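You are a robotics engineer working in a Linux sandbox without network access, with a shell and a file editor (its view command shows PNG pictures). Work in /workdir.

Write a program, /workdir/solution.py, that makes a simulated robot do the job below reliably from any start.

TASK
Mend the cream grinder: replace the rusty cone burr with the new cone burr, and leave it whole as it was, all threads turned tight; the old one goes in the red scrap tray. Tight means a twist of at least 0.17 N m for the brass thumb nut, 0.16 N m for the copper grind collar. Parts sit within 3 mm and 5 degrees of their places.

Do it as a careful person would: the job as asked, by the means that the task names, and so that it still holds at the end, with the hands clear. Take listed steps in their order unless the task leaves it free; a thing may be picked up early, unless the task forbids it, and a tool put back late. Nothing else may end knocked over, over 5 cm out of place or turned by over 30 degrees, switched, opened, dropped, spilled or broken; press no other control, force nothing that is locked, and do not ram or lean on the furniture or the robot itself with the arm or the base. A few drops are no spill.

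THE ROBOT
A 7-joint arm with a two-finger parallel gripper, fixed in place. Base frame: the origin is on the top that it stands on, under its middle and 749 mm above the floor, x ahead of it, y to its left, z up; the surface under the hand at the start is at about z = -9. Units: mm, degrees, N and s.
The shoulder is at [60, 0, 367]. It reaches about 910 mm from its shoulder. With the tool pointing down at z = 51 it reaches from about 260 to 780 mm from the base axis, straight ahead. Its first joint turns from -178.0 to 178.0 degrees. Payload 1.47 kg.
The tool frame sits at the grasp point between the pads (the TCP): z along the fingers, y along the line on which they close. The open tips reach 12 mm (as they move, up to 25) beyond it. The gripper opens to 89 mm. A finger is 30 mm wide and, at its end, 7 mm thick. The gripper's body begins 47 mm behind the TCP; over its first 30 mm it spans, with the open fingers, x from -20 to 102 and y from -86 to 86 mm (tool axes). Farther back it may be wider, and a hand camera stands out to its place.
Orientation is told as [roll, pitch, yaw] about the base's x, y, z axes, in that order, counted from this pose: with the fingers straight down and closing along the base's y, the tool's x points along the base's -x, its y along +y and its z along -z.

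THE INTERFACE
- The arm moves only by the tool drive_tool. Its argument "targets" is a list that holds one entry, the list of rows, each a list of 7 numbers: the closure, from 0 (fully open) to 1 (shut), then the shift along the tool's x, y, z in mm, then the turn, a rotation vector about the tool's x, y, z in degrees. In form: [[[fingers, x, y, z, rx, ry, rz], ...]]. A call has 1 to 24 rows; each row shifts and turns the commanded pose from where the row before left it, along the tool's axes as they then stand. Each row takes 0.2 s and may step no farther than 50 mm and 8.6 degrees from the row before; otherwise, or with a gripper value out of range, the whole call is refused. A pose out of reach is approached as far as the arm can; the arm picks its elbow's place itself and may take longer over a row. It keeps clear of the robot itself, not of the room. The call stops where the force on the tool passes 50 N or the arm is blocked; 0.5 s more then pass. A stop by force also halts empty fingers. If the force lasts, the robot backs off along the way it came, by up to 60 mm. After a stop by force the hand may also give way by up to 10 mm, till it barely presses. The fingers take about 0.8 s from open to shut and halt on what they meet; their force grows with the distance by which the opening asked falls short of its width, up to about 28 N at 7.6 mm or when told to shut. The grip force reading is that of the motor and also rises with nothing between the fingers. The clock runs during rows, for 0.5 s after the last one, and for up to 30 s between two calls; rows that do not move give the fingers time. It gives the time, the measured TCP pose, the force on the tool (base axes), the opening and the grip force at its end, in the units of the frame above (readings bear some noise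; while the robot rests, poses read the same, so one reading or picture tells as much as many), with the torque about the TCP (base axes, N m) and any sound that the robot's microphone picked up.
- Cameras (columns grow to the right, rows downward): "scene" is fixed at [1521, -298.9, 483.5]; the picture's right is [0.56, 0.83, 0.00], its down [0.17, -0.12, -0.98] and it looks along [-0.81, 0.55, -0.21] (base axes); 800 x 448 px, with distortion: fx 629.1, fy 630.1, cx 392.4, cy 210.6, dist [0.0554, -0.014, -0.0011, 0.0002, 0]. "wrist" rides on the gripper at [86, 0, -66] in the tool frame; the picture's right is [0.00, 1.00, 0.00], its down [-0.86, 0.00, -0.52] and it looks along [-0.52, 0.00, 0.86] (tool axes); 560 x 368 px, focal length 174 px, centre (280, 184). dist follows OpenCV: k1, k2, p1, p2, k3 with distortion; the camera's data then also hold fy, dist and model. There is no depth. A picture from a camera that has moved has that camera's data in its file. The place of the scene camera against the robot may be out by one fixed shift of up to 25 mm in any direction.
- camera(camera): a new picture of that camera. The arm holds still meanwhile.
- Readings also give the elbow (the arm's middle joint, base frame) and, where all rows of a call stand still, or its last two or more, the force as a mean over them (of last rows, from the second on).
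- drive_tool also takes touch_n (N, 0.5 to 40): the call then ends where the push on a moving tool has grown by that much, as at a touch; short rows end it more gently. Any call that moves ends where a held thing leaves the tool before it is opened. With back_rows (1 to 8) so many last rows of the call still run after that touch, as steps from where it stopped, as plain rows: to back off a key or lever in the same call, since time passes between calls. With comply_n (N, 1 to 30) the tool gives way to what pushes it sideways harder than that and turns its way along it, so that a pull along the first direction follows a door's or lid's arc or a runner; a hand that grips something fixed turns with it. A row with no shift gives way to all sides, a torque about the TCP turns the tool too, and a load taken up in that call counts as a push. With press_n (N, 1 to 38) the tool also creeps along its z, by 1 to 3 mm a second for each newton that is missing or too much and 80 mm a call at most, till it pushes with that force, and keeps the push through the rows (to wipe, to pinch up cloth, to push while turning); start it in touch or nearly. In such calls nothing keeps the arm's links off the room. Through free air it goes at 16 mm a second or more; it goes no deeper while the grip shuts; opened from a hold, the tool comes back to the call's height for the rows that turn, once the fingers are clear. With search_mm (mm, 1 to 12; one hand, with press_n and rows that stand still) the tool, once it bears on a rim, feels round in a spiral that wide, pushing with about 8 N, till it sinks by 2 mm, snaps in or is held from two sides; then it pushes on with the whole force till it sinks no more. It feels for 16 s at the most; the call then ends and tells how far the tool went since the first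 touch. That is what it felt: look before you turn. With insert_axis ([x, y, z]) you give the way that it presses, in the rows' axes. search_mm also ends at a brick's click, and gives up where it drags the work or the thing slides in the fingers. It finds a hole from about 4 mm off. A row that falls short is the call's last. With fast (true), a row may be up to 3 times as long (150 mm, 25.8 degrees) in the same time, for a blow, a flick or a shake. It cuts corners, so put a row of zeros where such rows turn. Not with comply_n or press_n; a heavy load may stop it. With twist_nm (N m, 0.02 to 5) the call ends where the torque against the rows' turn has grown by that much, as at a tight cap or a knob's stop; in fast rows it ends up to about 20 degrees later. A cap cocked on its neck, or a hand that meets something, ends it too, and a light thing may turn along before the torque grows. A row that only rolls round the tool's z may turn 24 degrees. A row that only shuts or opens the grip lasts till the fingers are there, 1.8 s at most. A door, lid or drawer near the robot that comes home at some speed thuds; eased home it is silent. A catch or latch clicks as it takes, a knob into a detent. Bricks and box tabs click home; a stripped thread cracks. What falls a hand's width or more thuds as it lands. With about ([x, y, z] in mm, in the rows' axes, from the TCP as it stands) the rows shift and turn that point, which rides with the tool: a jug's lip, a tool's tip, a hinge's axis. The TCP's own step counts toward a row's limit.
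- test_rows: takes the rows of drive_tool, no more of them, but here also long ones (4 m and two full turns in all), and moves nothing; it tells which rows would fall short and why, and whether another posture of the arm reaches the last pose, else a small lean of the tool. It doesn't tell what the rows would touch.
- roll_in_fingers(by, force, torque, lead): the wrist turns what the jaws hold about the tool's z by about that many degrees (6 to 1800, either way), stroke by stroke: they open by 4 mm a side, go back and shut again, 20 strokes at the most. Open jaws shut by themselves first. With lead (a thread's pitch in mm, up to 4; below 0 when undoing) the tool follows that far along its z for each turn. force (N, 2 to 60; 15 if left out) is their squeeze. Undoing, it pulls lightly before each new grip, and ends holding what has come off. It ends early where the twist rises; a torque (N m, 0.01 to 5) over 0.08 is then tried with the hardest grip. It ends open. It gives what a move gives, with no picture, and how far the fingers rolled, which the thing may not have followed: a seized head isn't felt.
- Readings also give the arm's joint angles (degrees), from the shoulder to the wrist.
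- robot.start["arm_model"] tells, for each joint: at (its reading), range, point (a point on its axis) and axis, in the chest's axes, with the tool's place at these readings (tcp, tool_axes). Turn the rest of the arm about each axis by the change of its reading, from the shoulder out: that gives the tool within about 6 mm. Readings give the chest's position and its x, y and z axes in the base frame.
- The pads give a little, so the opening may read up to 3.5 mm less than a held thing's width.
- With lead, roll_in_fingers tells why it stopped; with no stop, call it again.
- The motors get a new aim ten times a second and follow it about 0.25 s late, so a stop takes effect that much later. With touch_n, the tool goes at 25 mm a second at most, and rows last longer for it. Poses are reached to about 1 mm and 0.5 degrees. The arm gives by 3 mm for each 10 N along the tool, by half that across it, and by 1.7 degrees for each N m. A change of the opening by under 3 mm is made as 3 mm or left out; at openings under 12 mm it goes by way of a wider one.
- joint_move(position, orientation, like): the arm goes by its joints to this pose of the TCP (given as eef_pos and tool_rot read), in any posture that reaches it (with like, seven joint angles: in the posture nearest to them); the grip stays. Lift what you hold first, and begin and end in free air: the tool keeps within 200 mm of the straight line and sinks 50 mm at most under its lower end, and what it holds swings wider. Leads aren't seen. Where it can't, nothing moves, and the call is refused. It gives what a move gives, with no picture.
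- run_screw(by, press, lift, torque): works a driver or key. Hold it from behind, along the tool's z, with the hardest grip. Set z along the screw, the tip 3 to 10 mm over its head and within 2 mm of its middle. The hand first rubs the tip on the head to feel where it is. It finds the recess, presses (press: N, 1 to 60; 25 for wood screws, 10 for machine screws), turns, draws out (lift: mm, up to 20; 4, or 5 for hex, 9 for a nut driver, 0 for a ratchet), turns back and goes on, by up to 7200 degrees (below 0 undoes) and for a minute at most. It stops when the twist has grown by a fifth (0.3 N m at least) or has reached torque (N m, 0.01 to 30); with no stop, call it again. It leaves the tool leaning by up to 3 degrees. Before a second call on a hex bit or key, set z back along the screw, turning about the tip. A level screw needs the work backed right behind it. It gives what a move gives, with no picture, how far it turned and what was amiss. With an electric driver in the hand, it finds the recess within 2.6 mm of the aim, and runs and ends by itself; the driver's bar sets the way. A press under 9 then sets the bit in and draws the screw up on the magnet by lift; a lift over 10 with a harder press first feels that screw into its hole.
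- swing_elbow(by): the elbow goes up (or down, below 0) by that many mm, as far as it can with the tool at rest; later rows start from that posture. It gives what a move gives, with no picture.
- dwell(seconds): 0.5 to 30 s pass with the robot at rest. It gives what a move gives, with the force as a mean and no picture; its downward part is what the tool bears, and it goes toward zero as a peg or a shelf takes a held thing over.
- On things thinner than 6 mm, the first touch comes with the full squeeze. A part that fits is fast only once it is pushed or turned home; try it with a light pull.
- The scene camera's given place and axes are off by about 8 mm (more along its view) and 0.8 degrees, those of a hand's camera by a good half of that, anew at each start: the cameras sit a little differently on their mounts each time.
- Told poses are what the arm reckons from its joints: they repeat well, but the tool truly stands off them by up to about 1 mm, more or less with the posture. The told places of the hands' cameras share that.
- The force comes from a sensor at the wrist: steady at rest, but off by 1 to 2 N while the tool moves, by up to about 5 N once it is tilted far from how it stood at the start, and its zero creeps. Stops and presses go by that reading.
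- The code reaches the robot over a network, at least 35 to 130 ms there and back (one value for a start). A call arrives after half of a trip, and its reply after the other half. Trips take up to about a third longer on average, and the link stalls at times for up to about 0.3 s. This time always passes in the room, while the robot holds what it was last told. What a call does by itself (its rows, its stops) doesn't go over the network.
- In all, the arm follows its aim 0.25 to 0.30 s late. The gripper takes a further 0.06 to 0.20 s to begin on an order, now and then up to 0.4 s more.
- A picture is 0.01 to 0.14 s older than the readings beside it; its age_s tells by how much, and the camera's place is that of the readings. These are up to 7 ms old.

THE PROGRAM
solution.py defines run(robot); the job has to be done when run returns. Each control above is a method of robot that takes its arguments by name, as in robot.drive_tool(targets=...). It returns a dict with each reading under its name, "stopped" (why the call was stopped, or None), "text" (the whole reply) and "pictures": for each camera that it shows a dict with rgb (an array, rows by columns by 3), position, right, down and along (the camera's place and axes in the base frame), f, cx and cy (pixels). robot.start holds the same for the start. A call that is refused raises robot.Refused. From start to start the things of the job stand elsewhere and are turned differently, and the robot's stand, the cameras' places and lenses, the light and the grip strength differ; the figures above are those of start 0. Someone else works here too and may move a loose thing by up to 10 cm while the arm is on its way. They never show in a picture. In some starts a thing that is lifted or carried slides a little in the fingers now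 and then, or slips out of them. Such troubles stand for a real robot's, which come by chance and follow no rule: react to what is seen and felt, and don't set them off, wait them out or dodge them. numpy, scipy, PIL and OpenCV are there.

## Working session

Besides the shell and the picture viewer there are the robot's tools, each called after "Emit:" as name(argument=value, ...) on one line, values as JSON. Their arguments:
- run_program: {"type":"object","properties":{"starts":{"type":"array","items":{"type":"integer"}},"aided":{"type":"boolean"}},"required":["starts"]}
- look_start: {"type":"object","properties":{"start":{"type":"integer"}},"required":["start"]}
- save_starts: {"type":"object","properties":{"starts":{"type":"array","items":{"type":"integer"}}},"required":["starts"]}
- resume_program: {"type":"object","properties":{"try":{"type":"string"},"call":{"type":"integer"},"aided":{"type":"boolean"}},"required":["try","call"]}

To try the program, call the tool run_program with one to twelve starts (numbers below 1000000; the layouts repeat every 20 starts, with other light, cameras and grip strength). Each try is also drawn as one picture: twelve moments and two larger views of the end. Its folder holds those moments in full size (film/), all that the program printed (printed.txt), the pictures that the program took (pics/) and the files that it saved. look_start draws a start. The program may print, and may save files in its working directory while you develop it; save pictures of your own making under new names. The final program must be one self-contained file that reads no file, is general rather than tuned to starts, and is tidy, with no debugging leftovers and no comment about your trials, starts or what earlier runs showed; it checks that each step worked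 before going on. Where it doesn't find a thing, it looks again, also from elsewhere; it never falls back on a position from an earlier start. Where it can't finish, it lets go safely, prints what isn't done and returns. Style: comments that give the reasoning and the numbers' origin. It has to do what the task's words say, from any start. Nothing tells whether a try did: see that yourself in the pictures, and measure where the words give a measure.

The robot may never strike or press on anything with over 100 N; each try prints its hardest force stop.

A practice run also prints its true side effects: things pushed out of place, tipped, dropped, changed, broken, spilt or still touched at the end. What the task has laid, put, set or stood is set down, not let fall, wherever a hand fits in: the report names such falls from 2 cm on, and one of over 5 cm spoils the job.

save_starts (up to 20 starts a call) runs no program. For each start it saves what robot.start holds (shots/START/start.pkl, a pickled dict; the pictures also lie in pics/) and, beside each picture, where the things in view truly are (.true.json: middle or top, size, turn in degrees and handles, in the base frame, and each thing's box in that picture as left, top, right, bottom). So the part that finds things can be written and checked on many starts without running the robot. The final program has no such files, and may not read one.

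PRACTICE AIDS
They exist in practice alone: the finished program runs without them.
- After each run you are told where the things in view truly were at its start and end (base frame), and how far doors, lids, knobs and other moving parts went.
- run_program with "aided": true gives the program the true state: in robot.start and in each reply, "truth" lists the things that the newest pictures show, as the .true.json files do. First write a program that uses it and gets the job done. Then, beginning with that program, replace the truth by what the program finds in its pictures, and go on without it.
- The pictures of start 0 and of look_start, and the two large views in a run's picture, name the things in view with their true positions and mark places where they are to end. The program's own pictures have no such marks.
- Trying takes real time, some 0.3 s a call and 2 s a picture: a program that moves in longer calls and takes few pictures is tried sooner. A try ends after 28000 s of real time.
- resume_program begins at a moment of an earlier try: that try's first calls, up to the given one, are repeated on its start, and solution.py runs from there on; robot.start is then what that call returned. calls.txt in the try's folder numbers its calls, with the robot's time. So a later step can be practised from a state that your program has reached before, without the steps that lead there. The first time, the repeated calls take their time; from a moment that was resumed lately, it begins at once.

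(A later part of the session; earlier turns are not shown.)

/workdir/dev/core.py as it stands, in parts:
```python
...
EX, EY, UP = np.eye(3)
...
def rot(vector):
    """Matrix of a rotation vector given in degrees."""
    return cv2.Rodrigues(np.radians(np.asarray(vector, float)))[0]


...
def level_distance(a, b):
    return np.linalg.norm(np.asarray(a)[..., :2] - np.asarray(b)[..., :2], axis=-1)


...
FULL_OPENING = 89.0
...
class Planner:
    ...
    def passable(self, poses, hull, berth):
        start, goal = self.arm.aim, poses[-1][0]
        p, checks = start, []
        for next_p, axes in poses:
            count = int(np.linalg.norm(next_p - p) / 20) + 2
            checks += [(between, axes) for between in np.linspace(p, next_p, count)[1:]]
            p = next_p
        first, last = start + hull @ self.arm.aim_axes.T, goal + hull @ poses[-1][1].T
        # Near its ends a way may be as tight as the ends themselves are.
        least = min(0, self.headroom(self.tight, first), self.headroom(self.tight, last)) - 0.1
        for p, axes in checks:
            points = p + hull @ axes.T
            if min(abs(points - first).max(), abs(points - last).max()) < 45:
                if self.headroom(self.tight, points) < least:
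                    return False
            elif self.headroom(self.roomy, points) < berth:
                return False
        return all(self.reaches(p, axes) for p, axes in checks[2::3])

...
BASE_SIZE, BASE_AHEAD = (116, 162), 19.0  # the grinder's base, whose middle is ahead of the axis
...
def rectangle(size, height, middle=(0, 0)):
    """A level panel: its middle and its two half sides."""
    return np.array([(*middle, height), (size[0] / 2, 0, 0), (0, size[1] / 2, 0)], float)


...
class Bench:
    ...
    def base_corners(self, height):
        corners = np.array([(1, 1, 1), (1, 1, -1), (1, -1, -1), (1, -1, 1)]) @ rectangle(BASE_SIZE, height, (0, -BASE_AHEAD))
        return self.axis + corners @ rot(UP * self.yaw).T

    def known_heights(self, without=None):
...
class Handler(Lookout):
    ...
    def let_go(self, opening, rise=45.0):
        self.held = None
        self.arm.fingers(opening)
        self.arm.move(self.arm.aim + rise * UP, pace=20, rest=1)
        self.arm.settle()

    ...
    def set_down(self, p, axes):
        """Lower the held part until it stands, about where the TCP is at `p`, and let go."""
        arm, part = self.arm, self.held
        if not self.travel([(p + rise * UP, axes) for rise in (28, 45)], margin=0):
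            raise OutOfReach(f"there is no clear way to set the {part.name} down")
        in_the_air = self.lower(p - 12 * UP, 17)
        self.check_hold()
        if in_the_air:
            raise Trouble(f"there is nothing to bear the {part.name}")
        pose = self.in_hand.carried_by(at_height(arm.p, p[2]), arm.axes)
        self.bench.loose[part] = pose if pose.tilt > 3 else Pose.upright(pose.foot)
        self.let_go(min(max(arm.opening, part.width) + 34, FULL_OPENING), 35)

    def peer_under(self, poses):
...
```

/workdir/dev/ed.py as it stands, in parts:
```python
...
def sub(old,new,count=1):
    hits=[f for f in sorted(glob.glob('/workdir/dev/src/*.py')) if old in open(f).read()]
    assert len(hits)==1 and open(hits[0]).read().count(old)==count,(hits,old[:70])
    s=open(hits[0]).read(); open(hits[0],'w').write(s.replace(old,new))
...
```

```bash
cd /workdir/runs/039_start0; grep -n '!!\|^>' log.txt; tail -42 log.txt | cut -c1-260; echo; cd ../039_start14; grep -n '!!\|^>' log.txt; tail -30 log.txt | cut -c1-260
```

```text
1:>survey
28:>fetch new
98:>take_off pile
124:>take_off collar
128: !!over_grinder OutOfReach('the grinder cannot be reached')
129:>take_off collar
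133: !!over_grinder OutOfReach('the grinder cannot be reached')
134:>take_off collar
138: !!over_grinder OutOfReach('the grinder cannot be reached')
139:>take_off collar
143: !!over_grinder OutOfReach('the grinder cannot be reached')
144:>withdraw
  #86 t173 4r d[-71.7 74.9 73.6] rz0 | [430.7 298.2 292.9] H(121.2 l42.7,26.0) F [-0.7 0.6 0.0] T-0.05 o82.1    
  #87 pic 20 over_grinder
   =fit_upright -> (P([420.4 315.3 132.8] t0.0@0), 0.45) 
  =sight_grinder True [420.5 315.2 -9.2] 13.00
 >grip pile P([420.5 315.2 158.8] t0.0@0)
  #88 t178 20r d[-74.2 0.1 62.4] rz0 touch_n=6 | [430.3 298.1 196.5] H(121.2 l42.8,25.9) F [-0.4 0.5 0.1] T-0.02 o82.1    
  #89 t180 4r d[-3.9 0.4 3.1] rz0 touch_n=5 | [430.4 297.9 190.5] H(121.2 l42.7,26.0) F [-0.7 0.5 0.2] T-0.06 o82.1    
   #90 t181 4r d[0.0 0.0 0.0] rz0 | [430.6 298.0 191.6] H(121.3 l42.8,25.9) F [-0.8 0.7 0.3] T-0.06 o57.6    
  =shut_on P([-11.5 0.0 35.6] t130.0@-0) None 27.00
 #91 t183 5r d[31.3 -0.0 -26.2] rz0 | [431.0 298.8 232.2] H(121.2 l42.7,25.8) F [-0.6 1.0 -1.6] T-0.02 o57.6  true[421.0, 316.0, 222.0] tilt0  
 >park
  #93 t189 24r d[-217.8 265.2 3.9] rz20 | [720.9 242.3 62.7] H(90.2 l49.9,0.0) F [-0.5 0.2 -1.3] T-0.07 o57.6  true[721.0, 263.0, 53.0] tilt0  q[2, 69, 9, 62, 52, 56, -118]
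  #94 t190 1r d[0.0 0.0 0.0] rz0 | [720.6 242.4 62.6] H(90.3 l49.9,0.1) F [-0.5 0.3 -1.6] T-0.08 o57.6  true[721.0, 263.0, 53.0] tilt0  
  #95 pic 21 park
  >set_down [590.7 291.1 22.5] H(90.4 l50.0,0.3)
   #97 t193 12r d[22.8 -129.9 45.9] rz-0 | [590.1 290.9 50.1] H(90.5 l50.1,0.7) F [-0.4 0.3 -1.8] T-0.06 o57.6  true[591.0, 311.0, 41.0] tilt0  q[2, 52, 16, 98, 67, 39, -136]
   #98 t194 5r d[-17.5 0.2 14.7] rz0 touch_n=4.00 | [590.6 290.5 28.3] H(90.5 l50.1,0.7) F [-0.5 0.3 -1.5] T-0.08 o57.6  true[591.0, 311.0, 19.0] tilt0  
   #99 t196 11r d[-12.6 0.1 11.4] rz0 touch_n=3.00 | [590.9 290.7 23.4] H(90.5 l50.2,0.7) F [0.0 0.7 -0.6] T-0.03 o57.6 row 5: touch true[591.0, 311.0, 14.0] tilt0  
   #100 t198 4r d[0.0 0.0 0.0] rz0 | [590.9 290.7 23.4] H(90.6 l50.2,0.8) F [-0.2 0.4 -0.3] T-0.03 o88.9    
   #101 t199 3r d[26.8 -0.0 -22.5] rz0 | [590.9 290.9 58.1] H(90.4 l50.1,0.5) F [-0.6 0.4 -0.4] T-0.08 o88.9    
>take_off collar
 >make_handy collar
 >over_grinder collar
  >right_elbow [420.5 315.2 202.2] H(-98.8 l0.0,-0.0)
 !!over_grinder OutOfReach('the grinder cannot be reached')
>take_off collar
 >make_handy collar
 >over_grinder collar
  >right_elbow [420.5 315.2 202.2] H(-98.8 l0.0,-0.0)
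 !!over_grinder OutOfReach('the grinder cannot be reached')
>take_off collar
 >make_handy collar
 >over_grinder collar
  >right_elbow [420.5 315.2 202.2] H(-98.8 l0.0,-0.0)
 !!over_grinder OutOfReach('the grinder cannot be reached')
>take_off collar
 >make_handy collar
 >over_grinder collar
  >right_elbow [420.5 315.2 202.2] H(-98.8 l0.0,-0.0)
 !!over_grinder OutOfReach('the grinder cannot be reached')
>withdraw
 >right_elbow [420.5 315.2 395.0] H(41.2 l0.0,-0.0)

1:>survey
28:>fetch new
59:   !!set_down Trouble('the new cone burr slipped out of the fingers')
60:>fetch new
141:   !!shut_on Trouble('the fingers missed the new cone burr')
142:>fetch new
160:>take_off pile
186:>take_off collar
190: !!over_grinder OutOfReach('the grinder cannot be reached')
191:>take_off collar
195: !!over_grinder OutOfReach('the grinder cannot be reached')
196:>take_off collar
200: !!over_grinder OutOfReach('the grinder cannot be reached')
201:>take_off collar
205: !!over_grinder OutOfReach('the grinder cannot be reached')
206:>withdraw
  #157 t403 2r d[-10.7 -0.8 10.5] rz0 | [198.3 68.3 125.1] H(126.1 l40.2,29.3) F [0.2 -0.6 -0.4] T-0.01 o58.0  true[187.0, 84.0, 115.0] tilt0  
  #158 pic 39 park
  >set_down [297.2 221.1 24.9] H(126.3 l40.3,29.6)
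   #160 t406 13r d[-13.4 170.0 96.1] rz-0 | [296.9 220.9 52.9] H(126.1 l40.2,29.3) F [0.2 -0.9 -0.4] T-0.03 o58.0  true[286.0, 236.0, 43.0] tilt0  q[-7, 32, 24, 142, 53, 42, -162]
   #161 t408 5r d[-17.6 0.1 14.8] rz0 touch_n=4.00 | [297.3 221.5 30.2] H(126.1 l40.2,29.3) F [-0.1 -0.4 -0.1] T-0.01 o58.0  true[286.0, 237.0, 20.0] tilt0  
   #162 t409 11r d[-13.2 -0.3 10.7] rz0 touch_n=3.00 | [297.3 221.7 24.3] H(126.1 l40.3,29.4) F [-0.3 -1.1 1.2] T-0.08 o58.0 row 6: touch true[286.0, 237.0, 14.0] tilt0  
   #163 t411 4r d[0.0 0.0 0.0] rz0 | [297.3 221.7 24.2] H(126.1 l40.3,29.4) F [-0.2 -0.9 1.1] T-0.05 o88.8    
   #164 t412 3r d[26.8 -0.0 -22.5] rz0 | [297.2 220.9 59.4] H(126.0 l40.3,29.3) F [-0.1 -0.2 0.9] T0.00 o88.8    
>take_off collar
 >make_handy collar
 >over_grinder collar
  >right_elbow [500.2 144.2 203.3] H(-121.9 l0.0,-0.0)
 !!over_grinder OutOfReach('the grinder cannot be reached')
>take_off collar
 >make_handy collar
 >over_grinder collar
  >right_elbow [500.2 144.2 203.3] H(-121.9 l0.0,-0.0)
 !!over_grinder OutOfReach('the grinder cannot be reached')
>take_off collar
 >make_handy collar
 >over_grinder collar
  >right_elbow [500.2 144.2 203.3] H(-121.9 l0.0,-0.0)
 !!over_grinder OutOfReach('the grinder cannot be reached')
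>take_off collar
 >make_handy collar
 >over_grinder collar
  >right_elbow [500.2 144.2 203.3] H(-121.9 l0.0,-0.0)
 !!over_grinder OutOfReach('the grinder cannot be reached')
>withdraw
 >right_elbow [500.2 144.2 395.0] H(18.1 l0.0,-0.0)
```

```bash
cd /workdir/dev; cat ed.py; python3 - <<'E'
from ed import *
sub('''        # Near its ends a way may be as tight as the ends themselves are.
''','''        # Near its ends and straight above them, a way may be as tight as the ends themselves are.
''')
sub('''            if min(abs(points - first).max(), abs(points - last).max()) < 45:
''','''            if any(abs(points - end).max() < 45 or level_distance(points, end).max() < 3 for end in (first, last)):
''')
sub('''        self.let_go(min(max(arm.opening, part.width) + 34, FULL_OPENING), 35)
''','''        self.let_go(min(max(arm.opening, part.width) + 34, FULL_OPENING), max(part.shape.height, 35))
''')
sub('''        corners = np.array([(1, 1, 1), (1, 1, -1), (1, -1, -1), (1, -1, 1)]) @ rectangle(BASE_SIZE, height, (0, -BASE_AHEAD))
        return self.axis + corners @ rot(UP * self.yaw).T
''','''        signs = np.array([(1, 1, 1), (1, 1, -1), (1, -1, -1), (1, -1, 1)])
        return self.axis + signs @ rectangle(BASE_SIZE, height, (0, -BASE_AHEAD)) @ rot(UP * self.yaw).T
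''')
E
./build.sh trace.py; cat src/20_vision.py
```

```text
import glob
def sub(old,new,count=1):
    hits=[f for f in sorted(glob.glob('/workdir/dev/src/*.py')) if old in open(f).read()]
    assert len(hits)==1 and open(hits[0]).read().count(old)==count,(hits,old[:70])
    s=open(hits[0]).read(); open(hits[0],'w').write(s.replace(old,new))
def span(a,b,new):
    """Replace from the text a up to (not including) the text b (None: end of file)."""
    hits=[f for f in sorted(glob.glob('/workdir/dev/src/*.py')) if a in open(f).read()]
    assert len(hits)==1 and open(hits[0]).read().count(a)==1,(hits,a)
    s=open(hits[0]).read(); i=s.index(a); j=s.index(b,i+1) if b else len(s)
    open(hits[0],'w').write(s[:i]+new+s[j:])
# ---------------------------------------------------------------- pictures and round shapes

def sample(image, pixels, method=cv2.INTER_LINEAR):
    """The image's values at any array of (column, row) places; zero outside it."""
    flat = pixels.reshape(-1, 2).astype(np.float32)
    padded = np.resize(flat, (len(flat) // 1024 + 1, 1024, 2))
    values = cv2.remap(image, padded, None, method).reshape(-1, *image.shape[2:])
    return values[:len(flat)].reshape(pixels.shape[:-1] + image.shape[2:])


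class View:
    """A picture together with the place of its camera."""

    def __init__(self, picture, mount=np.zeros(6), arm=None):
        self.picture = picture
        self.rgb = np.asarray(picture["rgb"], np.float32)
        self.remount(mount)
        self.open = np.zeros(self.rgb.shape[:2], np.float32)  # 1 where the hand hides nothing
        self.open[2:-2, 2:-2] = 1
        if arm is not None:
            self.mask_hand(arm)
        smooth = cv2.GaussianBlur(self.rgb, (0, 0), 0.6)
        self.dx = cv2.Scharr(smooth, cv2.CV_32F, 1, 0) / 32
        self.dy = cv2.Scharr(smooth, cv2.CV_32F, 0, 1) / 32
        xx, yy, xy = (self.dx ** 2).sum(-1), (self.dy ** 2).sum(-1), (self.dx * self.dy).sum(-1)
        # Most of a picture is plain, so a low quantile of the slopes is its grain.
        self.grain = float(np.sqrt(np.quantile(xx + yy, 0.3))) + 0.4
        # Edge directions as doubled angles, of length 1 wherever the edge is clear.
        # Contrast is left out on purpose: on shiny parts it changes with every view.
        # Only the crest of a slope counts, which leaves out soft shadows.
        slope = np.sqrt(xx + yy)
        crest = np.clip((slope / (cv2.GaussianBlur(slope, (0, 0), 2) + 0.01) - 0.95) / 0.35, 0, 1)
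        self.directions = np.dstack([xx - yy, 2 * xy]) * (crest / (xx + yy + (3 * self.grain) ** 2))[..., None]

    def remount(self, mount):
        """Correct the told place by a shift and a turn in the camera's own axes."""
        told = np.column_stack([self.picture[key] for key in ("right", "down", "along")])
        self.eye = np.asarray(self.picture["position"], float) + told @ mount[:3]
        self.axes = told @ rot(mount[3:])

    def squashed(self, centre, direction, ratio):
        """The same picture, with a camera that shows round things squeezed to this ratio."""
        squeeze = np.eye(3) + (ratio - 1) * np.outer(direction, direction)
        view = copy.copy(self)
        view.eye, view.axes = centre + np.linalg.solve(squeeze, self.eye - centre), squeeze @ self.axes
        return view

    def mask(self, points):
        """Leave out of account what lies behind the hull of these points."""
        points = points[(points - self.eye) @ self.axes[:, 2] > 10]
        if len(points):
            cv2.fillConvexPoly(self.open, cv2.convexHull(np.rint(self.project(points)).astype(np.int32)), 0)

    def drop_border(self, corners):
        """Forget the edges along a known border."""
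        if ((corners - self.eye) @ self.axes[:, 2] > 10).all():
            cv2.polylines(self.directions, [np.rint(self.project(corners)).astype(np.int32)], True, (0, 0), 4)

    def drop_long_edges(self, length, near):
        """Forget straight edges longer than `length` mm (at the point `near`): no small part has them."""
        least = length * self.picture["f"] / np.linalg.norm(near - self.eye)
        lines = cv2.createLineSegmentDetector().detect(self.rgb[..., 0].astype(np.uint8))[0]
        for start, end in np.rint(() if lines is None else lines).astype(int).reshape(-1, 2, 2):
            if np.linalg.norm(end - start) > least:
                cv2.line(self.directions, start.tolist(), end.tolist(), (0, 0), 3)

    def mask_hand(self, arm):
        tip, half = tip_reach(arm.opening), arm.opening / 2
        for side in (-1, 1):
            for front, back, inner, outer in ((0, 14, 0, 8), (11, 46, 0, 16), (44, 72, -1, 45)):
                box = lattice([-16, 16], side * (half + np.array([inner, outer])), [tip - front + 1, tip - back])
                self.mask(arm.p + box @ arm.axes.T)
        self.open[-45:] = 0  # the gripper's body

    def project(self, points):
        cam = self.picture
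        local = (points - self.eye) @ self.axes
        depth = np.maximum(local[..., 2], 1e-3)
        x, y = np.clip(local[..., 0] / depth, -9, 9), np.clip(local[..., 1] / depth, -9, 9)
        if "dist" in cam:
            k1, k2, p1, p2, k3 = cam["dist"]
            r = np.minimum(x * x + y * y, 1.0)  # the polynomial folds back far outside the picture
            gain = 1 + k1 * r + k2 * r ** 2 + k3 * r ** 3
            x, y = (x * gain + 2 * p1 * x * y + p2 * (r + 2 * x * x),
                    y * gain + 2 * p2 * x * y + p1 * (r + 2 * y * y))
        return np.stack([cam["cx"] + cam["f"] * x, cam["cy"] + cam.get("fy", cam["f"]) * y], -1) - 0.5

    def sees(self, points):
        return sample(self.open, self.project(points)) > 0.99

    def colours(self, points):
        return sample(self.rgb, self.project(points))

    def busyness(self, radius, near):
        """For each pixel, how full of edges a patch of that radius (mm, at the point `near`) is."""
        size = 0.6 * radius * self.picture["f"] / np.linalg.norm(near - self.eye)
        return cv2.GaussianBlur(np.linalg.norm(self.directions, axis=-1), (0, 0), size)

    def edge_places(self, points, tangents):
        """Pixels of edge points, and the normals of their edges in the picture."""
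        pixels = self.project(points)
        along = unit(self.project(points + 0.1 * tangents) - pixels)
        return pixels, along[..., ::-1] * [1, -1]

    def follows(self, points, tangents):
        """For each edge point, how well the picture's edges run along it (-1 to 1)."""
        pixels, normals = self.edge_places(points, tangents)
        found, nx, ny = sample(self.directions * self.open[..., None], pixels), normals[..., 0], normals[..., 1]
        return found[..., 0] * (nx * nx - ny * ny) + found[..., 1] * 2 * nx * ny

    def nearest_edges(self, pixels, normals, reach):
        """Where an edge of the right direction lies along each normal, and its weight."""
        steps = np.arange(-reach - 1, reach + 1.01, 0.25)
        places = pixels[:, None] + normals[:, None] * steps[:, None]
        dx, dy = sample(self.dx, places, cv2.INTER_CUBIC), sample(self.dy, places, cv2.INTER_CUBIC)
        nx, ny = normals[:, 0, None, None], normals[:, 1, None, None]
        across = np.linalg.norm(dx * nx + dy * ny, axis=-1)
        clear = np.maximum(across - 1.5 * np.linalg.norm(dy * nx - dx * ny, axis=-1), 0)
        peaks = (across == ndimage.maximum_filter1d(across, 5)) & (abs(steps) <= reach)
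        merit = peaks * np.sqrt(clear) * np.exp(-(steps / reach) ** 2)
        index = np.arange(len(pixels)), merit.argmax(1)
        crest = np.maximum(across - 0.7 * across[index][:, None], 1e-6)
        crest *= abs(steps - steps[index[1], None]) <= 1
        offsets = (crest * steps).sum(1) / crest.sum(1)
        strength = (peaks * clear)[index] ** 2
        return pixels + normals * offsets[:, None], strength / (strength + (3 * self.grain) ** 2)


@dataclass
class Pose:
    """Where a round part is: the middle of its foot and the direction of its axis."""
    foot: np.ndarray
    axis: np.ndarray

    @classmethod
    def upright(cls, foot):
        return cls(np.asarray(foot, float), UP)

    @property
    def tilt(self):
        return angle_between(self.axis, UP)

    def at(self, height):
        return self.foot + height * self.axis

    def frame(self):
        side = unit(np.cross(EY if abs(self.axis[1]) < 0.9 else EX, self.axis))
        return np.column_stack([side, np.cross(self.axis, side), self.axis])

    def seen_from(self, p, axes):
        return Pose((self.foot - p) @ axes, self.axis @ axes)

    def carried_by(self, p, axes):
        return Pose(p + axes @ self.foot, axes @ self.axis)


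class Shape:
    """A solid of revolution: closed profiles of (radius, height), and the rims that show as edges."""

    CELL = 0.25

    def __init__(self, profiles, rims, fluted=False):
        self.fluted = fluted
        self.profiles = [np.array(profile, float) for profile in profiles]
        self.rims = np.array(rims, float)
        self.corners = np.vstack(self.profiles)
        self.radius, self.height = self.corners.max(0)
        self.solid = np.zeros((int(self.height / self.CELL) + 5, int(self.radius / self.CELL) + 3), np.uint8)
        for profile in self.profiles:
            cv2.fillPoly(self.solid, [np.rint(profile / self.CELL + [0, 2]).astype(np.int32)], 1)
        self.solid = cv2.erode(self.solid, np.ones((3, 3), np.uint8))

    def contains(self, points):
        """Which of these points, given in the shape's own frame, lie inside its body."""
        rows = np.rint(points[..., 2] / self.CELL + 2).astype(int).clip(0, self.solid.shape[0] - 1)
        columns = np.rint(np.hypot(points[..., 0], points[..., 1]) / self.CELL).astype(int)
        return self.solid[rows, columns.clip(0, self.solid.shape[1] - 1)] > 0

    def hides(self, points, eye):
        rays = points[:, None] + unit(eye - points)[:, None] * np.arange(0.7, 70, 0.9)[:, None]
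        return self.contains(rays).any(1)

    def outline(self, pose, eye, spacing=1.2, around=(), flutes=False):
        """Points and tangents of the edges that show from `eye`, past the (shape, pose) pairs `around`."""
        frame = pose.frame()
        local_eye = (eye - pose.foot) @ frame
        points, tangents = [], []
        for radius, height in self.rims:
            angles = np.linspace(0, 360, max(int(2 * np.pi * radius / spacing), 16), endpoint=False)
            points.append(radius * compass(angles) + height * UP)
            tangents.append(compass(angles + 90))
        for profile in self.profiles:
            # Profiles run up their outer side, and only that has a silhouette.
            for (r0, h0), (r1, h1) in zip(profile, profile[1:]):
                slope = (r1 - r0) / max(h1 - h0, 1e-6)
                cosine = (r0 + slope * (local_eye[2] - h0)) / max(np.hypot(*local_eye[:2]), 1e-6)
                if h1 - h0 < 3 or abs(cosine) > 0.9:
                    continue
                rises = np.arange(spacing / 2, h1 - h0, spacing)[:, None]
                # Flutes show as streaks anywhere between the two silhouettes.
                for side in np.linspace(-1, 1, 7 if flutes else 2):
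                    out = compass(bearing(local_eye) + side * np.degrees(np.arccos(cosine)))
                    points.append((r0 + slope * rises) * out + (h0 + rises) * UP)
                    tangents.append(np.tile(unit(slope * out + UP), (len(rises), 1)))
        points, tangents = np.vstack(points), np.vstack(tangents)
        # Points crowd where an edge runs toward the eye, so they are thinned out there.
        lengths = np.linalg.norm(np.cross(tangents, unit(points - local_eye)), axis=1)
        kept = np.diff(np.floor(np.cumsum(lengths)), prepend=-1) > 0
        points, tangents = points[kept], tangents[kept]
        shown = ~self.hides(points, local_eye)
        points, tangents = pose.foot + points @ frame.T, tangents @ frame.T
        for shape, place in around:
            shown &= ~shape.hides((points - place.foot) @ place.frame(), (eye - place.foot) @ place.frame())
        return points[shown], tangents[shown]

    def surface(self, pose):
        """Points on the rims of the whole profile, which span the part's hull."""
        rings = self.corners[:, :1, None] * compass(np.arange(0, 360, 20)) + self.corners[:, 1:, None] * UP
        return pose.foot + rings.reshape(-1, 3) @ pose.frame().T

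    def agreement(self, pose, views, shifts=np.zeros((1, 3)), blur=0.0, around=()):
        """How well the pictures' edges follow the outline (0 to 1), for each shift of the pose."""
        total, count = np.zeros(len(shifts)), np.zeros(len(shifts))
        expected = 0
        for view in views:
            points, tangents = self.outline(pose, view.eye, 1.2 + 1.5 * blur, around, self.fluted)
            nx, ny = view.edge_places(points, tangents)[1].T
            field = cv2.GaussianBlur(view.directions, (0, 0), blur) if blur else view.directions
            field = np.dstack([field * view.open[..., None], view.open])
            found = sample(field, view.project(points + shifts[:, None]))
            total += found[..., 0] @ (nx * nx - ny * ny) + found[..., 1] @ (2 * nx * ny)
            count += found[..., 2].sum(1)
            expected += len(points)
        # Streaks cover only some of a fluted surface, so less is asked of it.
        return (1.5 if self.fluted else 1) * total / np.maximum(count, 0.6 * expected + 1)

    def matches(self, pose, view, reach, around=()):
        """Outline points paired with the edges found near them: (points, normals, pixels, weights)."""
        points, tangents = self.outline(pose, view.eye, around=around)
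        seen = view.sees(points)
        if not seen.any():
            return points[seen], np.zeros((0, 2)), np.zeros((0, 2)), np.zeros(0)
        pixels, normals = view.edge_places(points[seen], tangents[seen])
        return (points[seen], normals, *view.nearest_edges(pixels, normals, reach))

    def refine(self, pose, views, shifts, turns=(), around=(), reaches=(2.5, 2, 1.5, 1.25)):
        """Fit the pose to the edges. It may change by about the given shift and turn vectors."""
        shifts, turns = np.reshape(shifts, (-1, 3)), np.reshape(turns, (-1, 3))
        start, middle = pose, pose.at(self.height / 2)

        def motion(amounts):
            turn = rot(amounts[len(shifts):] @ turns)
            return middle + amounts[:len(shifts)] @ shifts - turn @ middle, turn

        amounts = np.zeros(len(shifts) + len(turns))
        for reach in reaches:
            shift, turn = motion(amounts)
            pairs = [self.matches(start.carried_by(shift, turn), view, reach, around) for view in views]
            pairs = [((points - shift) @ turn, *rest) for points, *rest in pairs]

            def errors(trial):
                shift, turn = motion(trial)
                return np.concatenate([trial] + [edge_errors(view, points @ turn.T + shift, *rest, reach)
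                                                 for view, (points, *rest) in zip(views, pairs)])

            amounts = least_squares(errors, amounts, max_nfev=12).x
        return start.carried_by(*motion(amounts))


def stacked(pieces):
    """One shape made of (shape, rise) pieces on a common axis."""
    return Shape([profile + [0, rise] for shape, rise in pieces for profile in shape.profiles],
                 np.vstack([shape.rims + [0, rise] for shape, rise in pieces]))


def edge_errors(view, points, normals, pixels, weights, reach):
    """Distances of points from their edges, flattened so that wrong pairs count little."""
    scale = reach / 3.5
    gaps = ((view.project(points) - pixels) * normals).sum(1) / scale
    return np.sign(gaps) * scale * np.sqrt(weights * np.log1p(gaps ** 2))


def calibrate(shape, pose, height_error, views):
    """How the hand camera sits on its mount, from views of one upright part from all sides.

    Each view on its own puts the part a little elsewhere; the right mount makes them agree.
    """
    found = []
    for view in views:
        across = np.arange(-26, 26.1, 1.3)
        towards = [view.axes[:, 0], view.axes[:, 1], unit(pose.foot - view.eye)]
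        shifts = lattice(across, across, np.arange(-20, 21, 4)) @ towards
        shift = shifts[shape.agreement(pose, [view], shifts, blur=1.0).argmax()]
        found.append(Pose.upright(pose.foot + shift))
    guess = np.r_[np.zeros(6), pose.foot]
    spread = np.array([4, 4, 6, 0.5, 0.5, 0.5, 99, 99, height_error])  # mount as the robot's notes give it
    best = guess
    for reaches in ((2.5, 1.5), (1.5,), (1.25,)):
        found = [shape.refine(each, [view], 2 * np.eye(3), reaches=reaches) for view, each in zip(views, found)]
        pairs = [shape.matches(each, view, 1.25) for view, each in zip(views, found)]

        def errors(trial):
            parts = [3 * (trial - guess) / spread]
            for view, each, (points, *rest) in zip(views, found, pairs):
                view.remount(trial[:6])
                parts.append(edge_errors(view, points - each.foot + trial[6:], *rest, 6))
            return np.concatenate(parts)

        best = least_squares(errors, best).x
        for view in views:
            view.remount(best[:6])
        found = [Pose.upright(best[6:])] * len(views)
    return best[:6], found[0]
```

```bash
cd /workdir/runs/039_start14; sed -n 28,160p log.txt | grep -v 'pic\|test' | cut -c1-220
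```

```text
>fetch new
 >make_handy new
  >find new
   #19 t34 13r d[-165.3 -233.0 115.0] rz40 | [389.7 -112.8 176.8] H(98.3 l0.1,0.2) F [0.0 0.0 0.3] T0.01 o88.8    
   #22 t38 16r d[1.6 -20.9 -0.0] rz115 | [373.3 -93.5 176.8] H(-16.4 l-0.0,-0.1) F [0.3 -0.1 0.1] T0.01 o88.8    
   #25 t43 16r d[1.4 -21.1 -0.0] rz115 | [398.3 -86.4 176.9] H(-131.5 l0.0,-0.0) F [0.1 -0.2 0.1] T0.01 o88.8    
   =resting_places new -> ((0.52, P([395.5 -161.0 7.1] t98.8@-71)), (0.52, P([395.5 -161.0 7.1] t98.9@-71)), (0.50, P([395.0 -161.2 6.8] t98.8@-69)), (0.23, P([412.5 -191.5 7.9] t98.5@112)) ..24) 27s
   >examine new [400.3 -175.0 4.8]
    #28 t71 4r d[53.7 -45.7 103.7] rz11 | [399.5 -158.5 75.2] H(-142.3 l-5.4,-10.6) F [-0.1 0.2 -0.1] T0.00 o88.8    
    #31 t75 16r d[1.7 21.1 1.5] rz-115 | [374.2 -162.1 70.3] H(-27.3 l-5.3,-10.8) F [-0.4 0.6 -0.1] T0.00 o88.8    
    #34 t79 16r d[1.4 20.8 -1.3] rz-115 | [386.3 -183.1 74.5] H(88.0 l-5.6,-11.0) F [0.0 0.3 0.2] T-0.01 o88.8    
    =resting_places new -> ((0.53, P([395.2 -161.4 7.2] t100.9@-69)), (0.52, P([395.4 -161.2 7.0] t99.7@-70)), (0.52, P([395.4 -161.1 6.8] t99.2@-70)), (0.31, P([396.2 -160.8 7.1] t99.8@-84)) ..22) 3s
  >shift new
   #37 t88 5r d[18.3 9.3 20.6] rz-23 | [396.6 -163.8 54.7] H(111.0 l5.5,2.1) F [0.6 -0.3 0.4] T0.01 o48.0    
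   #38 t90 6r d[-3.0 -0.1 28.9] rz0 touch_n=4.00 | [396.5 -164.3 25.1] H(111.0 l5.5,2.1) F [0.3 -0.2 0.3] T0.01 o48.0    
   #39 t91 4r d[-0.2 -0.1 6.0] rz0 touch_n=3.00 | [396.4 -164.1 19.5] H(111.0 l5.5,2.1) F [0.3 -0.3 0.1] T0.01 o48.0    
    #40 t93 4r d[0.0 0.0 0.0] rz0 | [396.4 -164.0 19.5] H(111.0 l5.5,2.1) F [0.3 -0.2 0.3] T0.01 o28.3    
   =shut_on P([1.7 -0.0 12.5] t85.0@180) None 27.70
   #41 t94 3r d[2.6 -0.0 -25.0] rz0 | [395.4 -162.8 43.8] H(111.0 l5.5,2.1) F [0.1 -0.1 -0.6] T0.00 o28.3  true[399.0, -174.0, 28.0] tilt100  
   >set_down [296.3 327.6 19.8] H(97.8 l0.0,-0.0)
    #43 t100 24r d[132.5 83.3 -256.3] rz3 | [439.2 -34.6 311.8] H(107.7 l4.2,1.3) F [0.0 -0.3 -0.8] T0.00 o28.3  true[442.0, -46.0, 296.0] tilt99  q[-128, 26, 126, 133, -18, 64, -98]
    #44 t102 24r d[321.6 -14.2 14.8] rz8 | [442.0 59.5 311.7] H(105.4 l2.9,0.6) F [0.1 0.2 -0.1] T0.00 o0.0 row 7: the held thing left the tool heard: thud true[379.0, 173.0, 14.0] tilt17  q[-122, 21, 134, 134, -14, 61, 
   !!set_down Trouble('the new cone burr slipped out of the fingers')
>fetch new
 >make_handy new
  >find new
   >right_elbow [407.6 39.0 173.1] H(103.9 l1.8,-11.9)
    #45 t103 2r d[-15.1 11.4 -83.9] rz2 | [457.4 45.2 395.0] H(103.0 l0.0,-0.1) F [-0.1 -0.1 0.0] T0.00 o0.0    q[-123, 21, 137, 121, -15, 75, -83]
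    #46 t107 1r d[0.0 0.0 0.0] rz0 | [457.4 44.6 395.2] H(103.9 l1.8,-11.7) F [-0.1 0.5 -0.3] T-0.02 o0.0    
   #48 t109 7r d[10.5 -94.6 206.7] rz0 | [407.6 38.6 172.5] H(103.8 l1.9,-11.7) F [-0.2 0.2 -0.1] T0.01 o88.3    
   #51 t114 22r d[-23.6 12.0 0.7] rz115 | [389.7 57.5 170.1] H(-11.3 l1.8,-11.7) F [0.1 0.1 -0.1] T0.01 o88.3    
   #54 t120 23r d[51.7 1.6 -0.8] rz95 | [408.6 68.1 174.4] H(-106.1 l1.8,-11.8) F [0.1 0.5 0.1] T-0.01 o88.3    
   =resting_places new -> ((0.22, P([382.6 199.1 8.4] t102.3@159)), (0.21, P([354.8 -72.5 3.6] t58.8@39)), (0.20, P([382.4 198.9 7.7] t102.0@153)), (0.19, P([487.7 179.3 148.5] t94.5@150)) ..48) 31s
   #57 t151 5r d[11.3 149.6 -4.7] rz-11 | [259.3 87.2 171.3] H(-94.7 l-4.1,11.1) F [0.2 -0.2 0.4] T-0.01 o88.3    
   #60 t156 16r d[16.7 -7.1 -0.0] rz-114 | [280.0 81.1 166.5] H(20.1 l-8.3,22.2) F [0.3 0.1 0.2] T0.00 o88.3    
   #63 t160 16r d[-17.8 -4.8 0.0] rz-114 | [268.0 62.0 171.8] H(135.2 l-4.1,11.4) F [0.0 0.0 -0.1] T0.00 o88.8    
   =resting_places new -> ((0.22, P([128.9 53.2 6.0] t95.8@-89)), (0.21, P([344.5 -71.1 6.1] t101.6@17)), (0.20, P([377.1 -78.2 18.9] t102.0@-161)), (0.19, P([137.8 23.0 6.5] t98.0@123)) ..24) 20s
   #66 t182 10r d[-299.9 59.0 -26.6] rz43 | [441.9 -175.5 176.7] H(92.1 l0.0,-0.0) F [0.1 0.2 0.2] T-0.01 o88.3    
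   #69 t187 16r d[1.6 -20.9 -0.1] rz115 | [428.6 -154.4 176.5] H(-22.7 l-0.1,0.0) F [0.2 -0.1 0.0] T0.00 o88.8    
   #72 t191 16r d[1.4 -20.9 -0.1] rz115 | [452.8 -150.1 176.9] H(-137.9 l0.1,-0.0) F [-0.2 0.3 0.2] T0.00 o88.8    
   =resting_places new -> ((0.21, P([349.9 -76.3 9.7] t102.7@14)), (0.17, P([352.9 -74.3 8.3] t98.3@3)), (0.16, P([352.1 -74.6 6.9] t67.9@-2)), (0.15, P([380.0 -71.0 19.6] t97.8@14)) ..30) 23s
   >right_elbow [470.0 316.8 171.5] H(-78.8 l-7.1,9.7)
    #74 t218 13r d[-365.3 207.4 -218.0] rz-66 | [376.3 244.4 394.0] H(-72.4 l0.1,0.0) F [0.1 0.1 -0.2] T0.01 o88.3    
    #75 t219 1r d[0.0 0.0 0.0] rz0 | [376.8 243.6 395.2] H(-78.7 l-6.9,9.7) F [-0.1 0.2 0.0] T0.01 o88.3    
   #77 t222 8r d[-71.5 -145.5 194.1] rz0 | [470.3 316.3 171.9] H(-78.7 l-6.9,9.7) F [-0.1 0.0 -0.5] T0.00 o88.8    
   #80 t226 16r d[1.3 20.9 -1.2] rz-115 | [461.0 293.5 175.6] H(35.9 l-7.1,9.5) F [0.2 -0.2 -0.1] T-0.01 o88.3    
   #83 t231 16r d[-17.7 -4.9 1.1] rz-114 | [454.8 272.0 177.5] H(151.2 l0.0,0.1) F [-0.2 0.1 -0.1] T0.01 o88.8    
   =resting_places new -> ((0.48, P([376.9 206.6 9.4] t103.6@109)), (0.47, P([374.1 207.0 5.8] t94.9@99)), (0.23, P([384.4 209.7 6.4] t100.7@123)), (0.23, P([560.9 165.1 146.7] t93.0@-139)) ..48) 25s
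   >examine new [372.2 220.4 5.8]
    #86 t258 5r d[32.0 -85.7 101.3] rz1 | [384.6 212.4 75.7] H(150.3 l-0.0,0.1) F [0.2 0.2 -0.3] T0.01 o88.3    
    #89 t264 24r d[1.9 -21.3 -126.0] rz135 | [357.6 216.9 201.8] H(15.2 l-0.0,0.1) F [-0.2 0.0 -0.4] T0.00 o88.8    q[-21, -13, 58, 147, 17, 41, 7]
    #90 t265 4r d[-0.0 0.0 126.0] rz-0 | [357.8 217.1 75.8] H(15.4 l-0.2,-0.1) F [-0.2 0.0 0.0] T0.01 o88.3    
    #93 t271 23r d[1.4 -19.2 -0.0] rz95 | [370.4 235.2 76.3] H(-79.8 l-0.1,0.3) F [0.1 0.2 0.2] T0.01 o88.3    q[-85, -31, 129, 140, 54, 29, 77]
    =resting_places new -> ((0.49, P([374.5 206.3 5.8] t98.1@101)), (0.47, P([374.9 206.4 5.9] t97.7@108)), (0.33, P([381.8 209.7 9.5] t104.5@119)), (0.21, P([360.1 239.0 6.6] t96.0@-69)) ..21) 3s
  >shift new
   >right_elbow [368.3 239.3 57.6] H(-79.4 l-47.3,-8.9)
    #95 t276 8r d[-8.4 -8.1 -319.0] rz-8 | [375.9 245.5 395.2] H(-72.2 l0.2,-0.4) F [0.1 -0.2 -0.2] T0.00 o88.3    q[-28, -29, 53, 120, 24, 78, 88]
    #96 t279 1r d[0.0 0.0 0.0] rz0 | [376.2 245.7 394.9] H(-79.5 l-47.3,-8.9) F [0.0 0.8 -1.5] T-0.01 o88.8    
   #98 t281 9r d[-248.0 8.9 228.8] rz-0 | [368.2 238.3 57.8] H(-79.3 l-47.3,-8.9) F [-0.1 0.5 -0.5] T0.01 o37.6    
   #99 t283 6r d[-21.9 -0.1 19.2] rz0 touch_n=4.00 | [368.4 239.4 28.5] H(-79.3 l-47.3,-8.9) F [0.0 0.9 -0.8] T-0.01 o37.6    
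   #100 t284 4r d[-4.4 0.1 4.1] rz0 touch_n=3.00 | [368.0 239.3 22.6] H(-79.2 l-47.2,-9.0) F [0.1 0.7 -1.1] T-0.02 o37.6    
    #101 t286 4r d[0.0 0.0 0.0] rz0 | [368.0 239.7 23.1] H(-79.3 l-47.2,-9.0) F [-0.1 1.2 0.0] T0.05 o19.2    
   =shut_on P([10.0 -0.0 36.3] t130.0@-180) None 27.60
   #102 t288 3r d[19.2 0.0 -17.2] rz0 | [367.9 239.3 48.5] H(-79.2 l-47.1,-9.0) F [-0.1 0.6 -2.2] T0.00 o19.2  true[372.0, 219.0, 29.0] tilt100  
   >set_down [309.1 328.8 28.7] H(52.8 l-31.9,24.2)
    #104 t293 24r d[-21.3 -58.7 -24.8] rz-119 | [309.0 328.9 57.3] H(52.7 l-32.1,24.2) F [-0.1 0.3 -0.7] T0.04 o19.2  true[298.0, 314.0, 36.0] tilt12  
    #105 t294 1r d[0.0 0.0 0.0] rz0 | [309.0 328.7 56.8] H(52.7 l-32.1,24.2) F [0.1 0.4 -1.1] T0.04 o19.2  true[298.0, 314.0, 35.0] tilt12  
    #106 t296 5r d[14.9 0.1 17.6] rz0 touch_n=4.00 | [309.4 329.1 33.7] H(52.7 l-32.1,24.2) F [0.2 0.1 -1.1] T0.00 o19.2  true[298.0, 314.0, 12.0] tilt12  
    #107 t297 11r d[10.6 -0.0 13.3] rz0 touch_n=3.00 | [309.6 329.0 30.7] H(52.7 l-32.1,24.2) F [0.3 0.6 -0.2] T0.00 o19.2 row 4: touch true[298.0, 314.0, 9.0] tilt12  
    #108 t299 4r d[0.0 0.0 0.0] rz0 | [309.6 329.0 30.7] H(52.7 l-32.1,24.3) F [0.2 0.4 -0.4] T0.00 o54.0    
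    #109 t300 3r d[-22.5 0.0 -26.8] rz0 | [309.4 328.6 66.2] H(52.7 l-32.1,24.2) F [0.2 0.0 -0.6] T-0.01 o54.0    
   >examine new [298.6 314.4 9.3]
    >right_elbow [291.6 327.7 79.3] H(-62.2 l0.0,-0.0)
     #110 t302 8r d[-134.9 -13.4 -293.2] rz-2 | [290.8 326.6 395.6] H(54.6 l0.2,-0.3) F [-0.1 0.0 -0.2] T0.01 o54.0    
     #111 t306 1r d[0.0 0.0 0.0] rz0 | [290.6 326.9 395.3] H(-62.1 l0.2,0.0) F [0.1 0.1 -0.1] T0.01 o54.0    
    #113 t308 9r d[-0.3 -1.1 315.8] rz0 | [291.5 327.1 78.9] H(-62.2 l-0.0,-0.1) F [0.2 0.1 -0.2] T0.01 o88.8    
    #116 t312 16r d[1.5 20.8 -0.1] rz-115 | [289.7 301.9 79.5] H(52.7 l-0.1,-0.3) F [0.2 0.5 0.0] T0.01 o88.8    
    #119 t316 16r d[1.5 21.0 0.1] rz-115 | [313.2 311.0 79.1] H(167.9 l0.1,-0.1) F [-0.1 0.1 -0.2] T0.00 o88.8    
    =resting_places new -> ((0.57, P([302.9 318.2 -7.9] t7.5@-143)), (0.51, P([299.9 316.8 -8.0] t1.7@-89)), (0.16, P([307.6 317.1 6.9] t102.0@-14)), (0.12, P([306.2 303.0 6.9] t95.0@76)) ..12) 
  >shift new
   #122 t323 18r d[7.1 -8.1 7.5] rz131 | [300.6 316.3 72.2] H(36.8 l-1.5,2.0) F [-0.1 -0.1 -0.2] T0.00 o37.6    
   #123 t325 6r d[1.4 -0.1 29.1] rz0 touch_n=4.00 | [300.5 316.5 42.7] H(36.9 l-1.5,2.0) F [0.2 0.2 0.0] T0.01 o37.6    
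   #124 t326 4r d[0.7 0.0 6.0] rz0 touch_n=3.00 | [301.4 316.3 37.3] H(36.9 l-1.5,2.0) F [0.0 0.3 -0.2] T0.01 o37.6    
    #125 t328 4r d[0.0 0.0 0.0] rz0 | [301.4 316.3 37.3] H(36.9 l-1.5,2.0) F [0.2 0.1 -0.1] T0.01 o0.0    
    #126 t330 4r d[0.0 0.0 0.0] rz0 | [301.4 316.3 37.3] H(36.9 l-1.5,2.0) F [0.2 0.1 -0.1] T0.01 o44.4    
    #127 t332 4r d[-2.0 0.0 -45.0] rz0 | [300.9 316.8 81.7] H(36.9 l-1.5,2.0) F [0.2 0.3 -0.3] T0.00 o44.4    
   !!shut_on Trouble('the fingers missed the new cone burr')
>fetch new
 >make_handy new
  >find new
   #129 t336 14r d[-8.7 -11.9 -95.1] rz99 | [296.4 331.8 177.1] H(-62.2 l-0.0,0.2) F [0.2 -0.1 -0.2] T0.00 o88.3    
   #132 t340 16r d[1.3 21.1 0.1] rz-115 | [293.7 305.8 176.4] H(52.7 l-0.2,-0.1) F [0.0 0.3 0.2] T0.01 o88.3    
   #135 t344 16r d[1.5 21.1 -0.2] rz-115 | [318.2 314.8 177.0] H(167.8 l-0.0,-0.1) F [0.0 0.0 -0.1] T0.01 o88.8    
   =resting_places new -> ((0.72, P([225.4 345.4 -7.3] t4.0@-41)), (0.20, P([214.6 345.9 6.2] t96.0@-2)), (0.18, P([214.6 344.9 6.9] t95.6@13)), (0.17, P([166.5 476.8 17.3] t92.8@-143)) ..28) 18s
   >examine new [226.2 344.7 7.7]
    #138 t364 4r d[80.3 17.9 99.2] rz-12 | [240.7 344.5 77.4] H(179.3 l-0.1,0.1) F [0.0 0.1 0.0] T0.00 o88.3    
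    #141 t368 16r d[1.4 -20.9 -0.1] rz115 | [219.5 330.8 77.3] H(64.2 l-0.0,0.1) F [0.1 0.0 -0.4] T0.00 o88.3    
    #144 t372 16r d[1.4 -21.1 -0.1] rz115 | [217.0 356.5 77.8] H(-50.9 l0.1,-0.0) F [-0.4 -0.5 -0.1] T0.01 o88.3    
    =resting_places new -> ((0.55, P([227.3 344.9 -7.9] t3.1@-119)), (0.17, P([226.4 343.7 21.2] t175.0@107)), (0.13, P([220.9 328.9 7.9] t103.4@39)), (0.12, P([234.2 355.1 6.7] t105.8@-165)) ..12) 
>take_off pile
```

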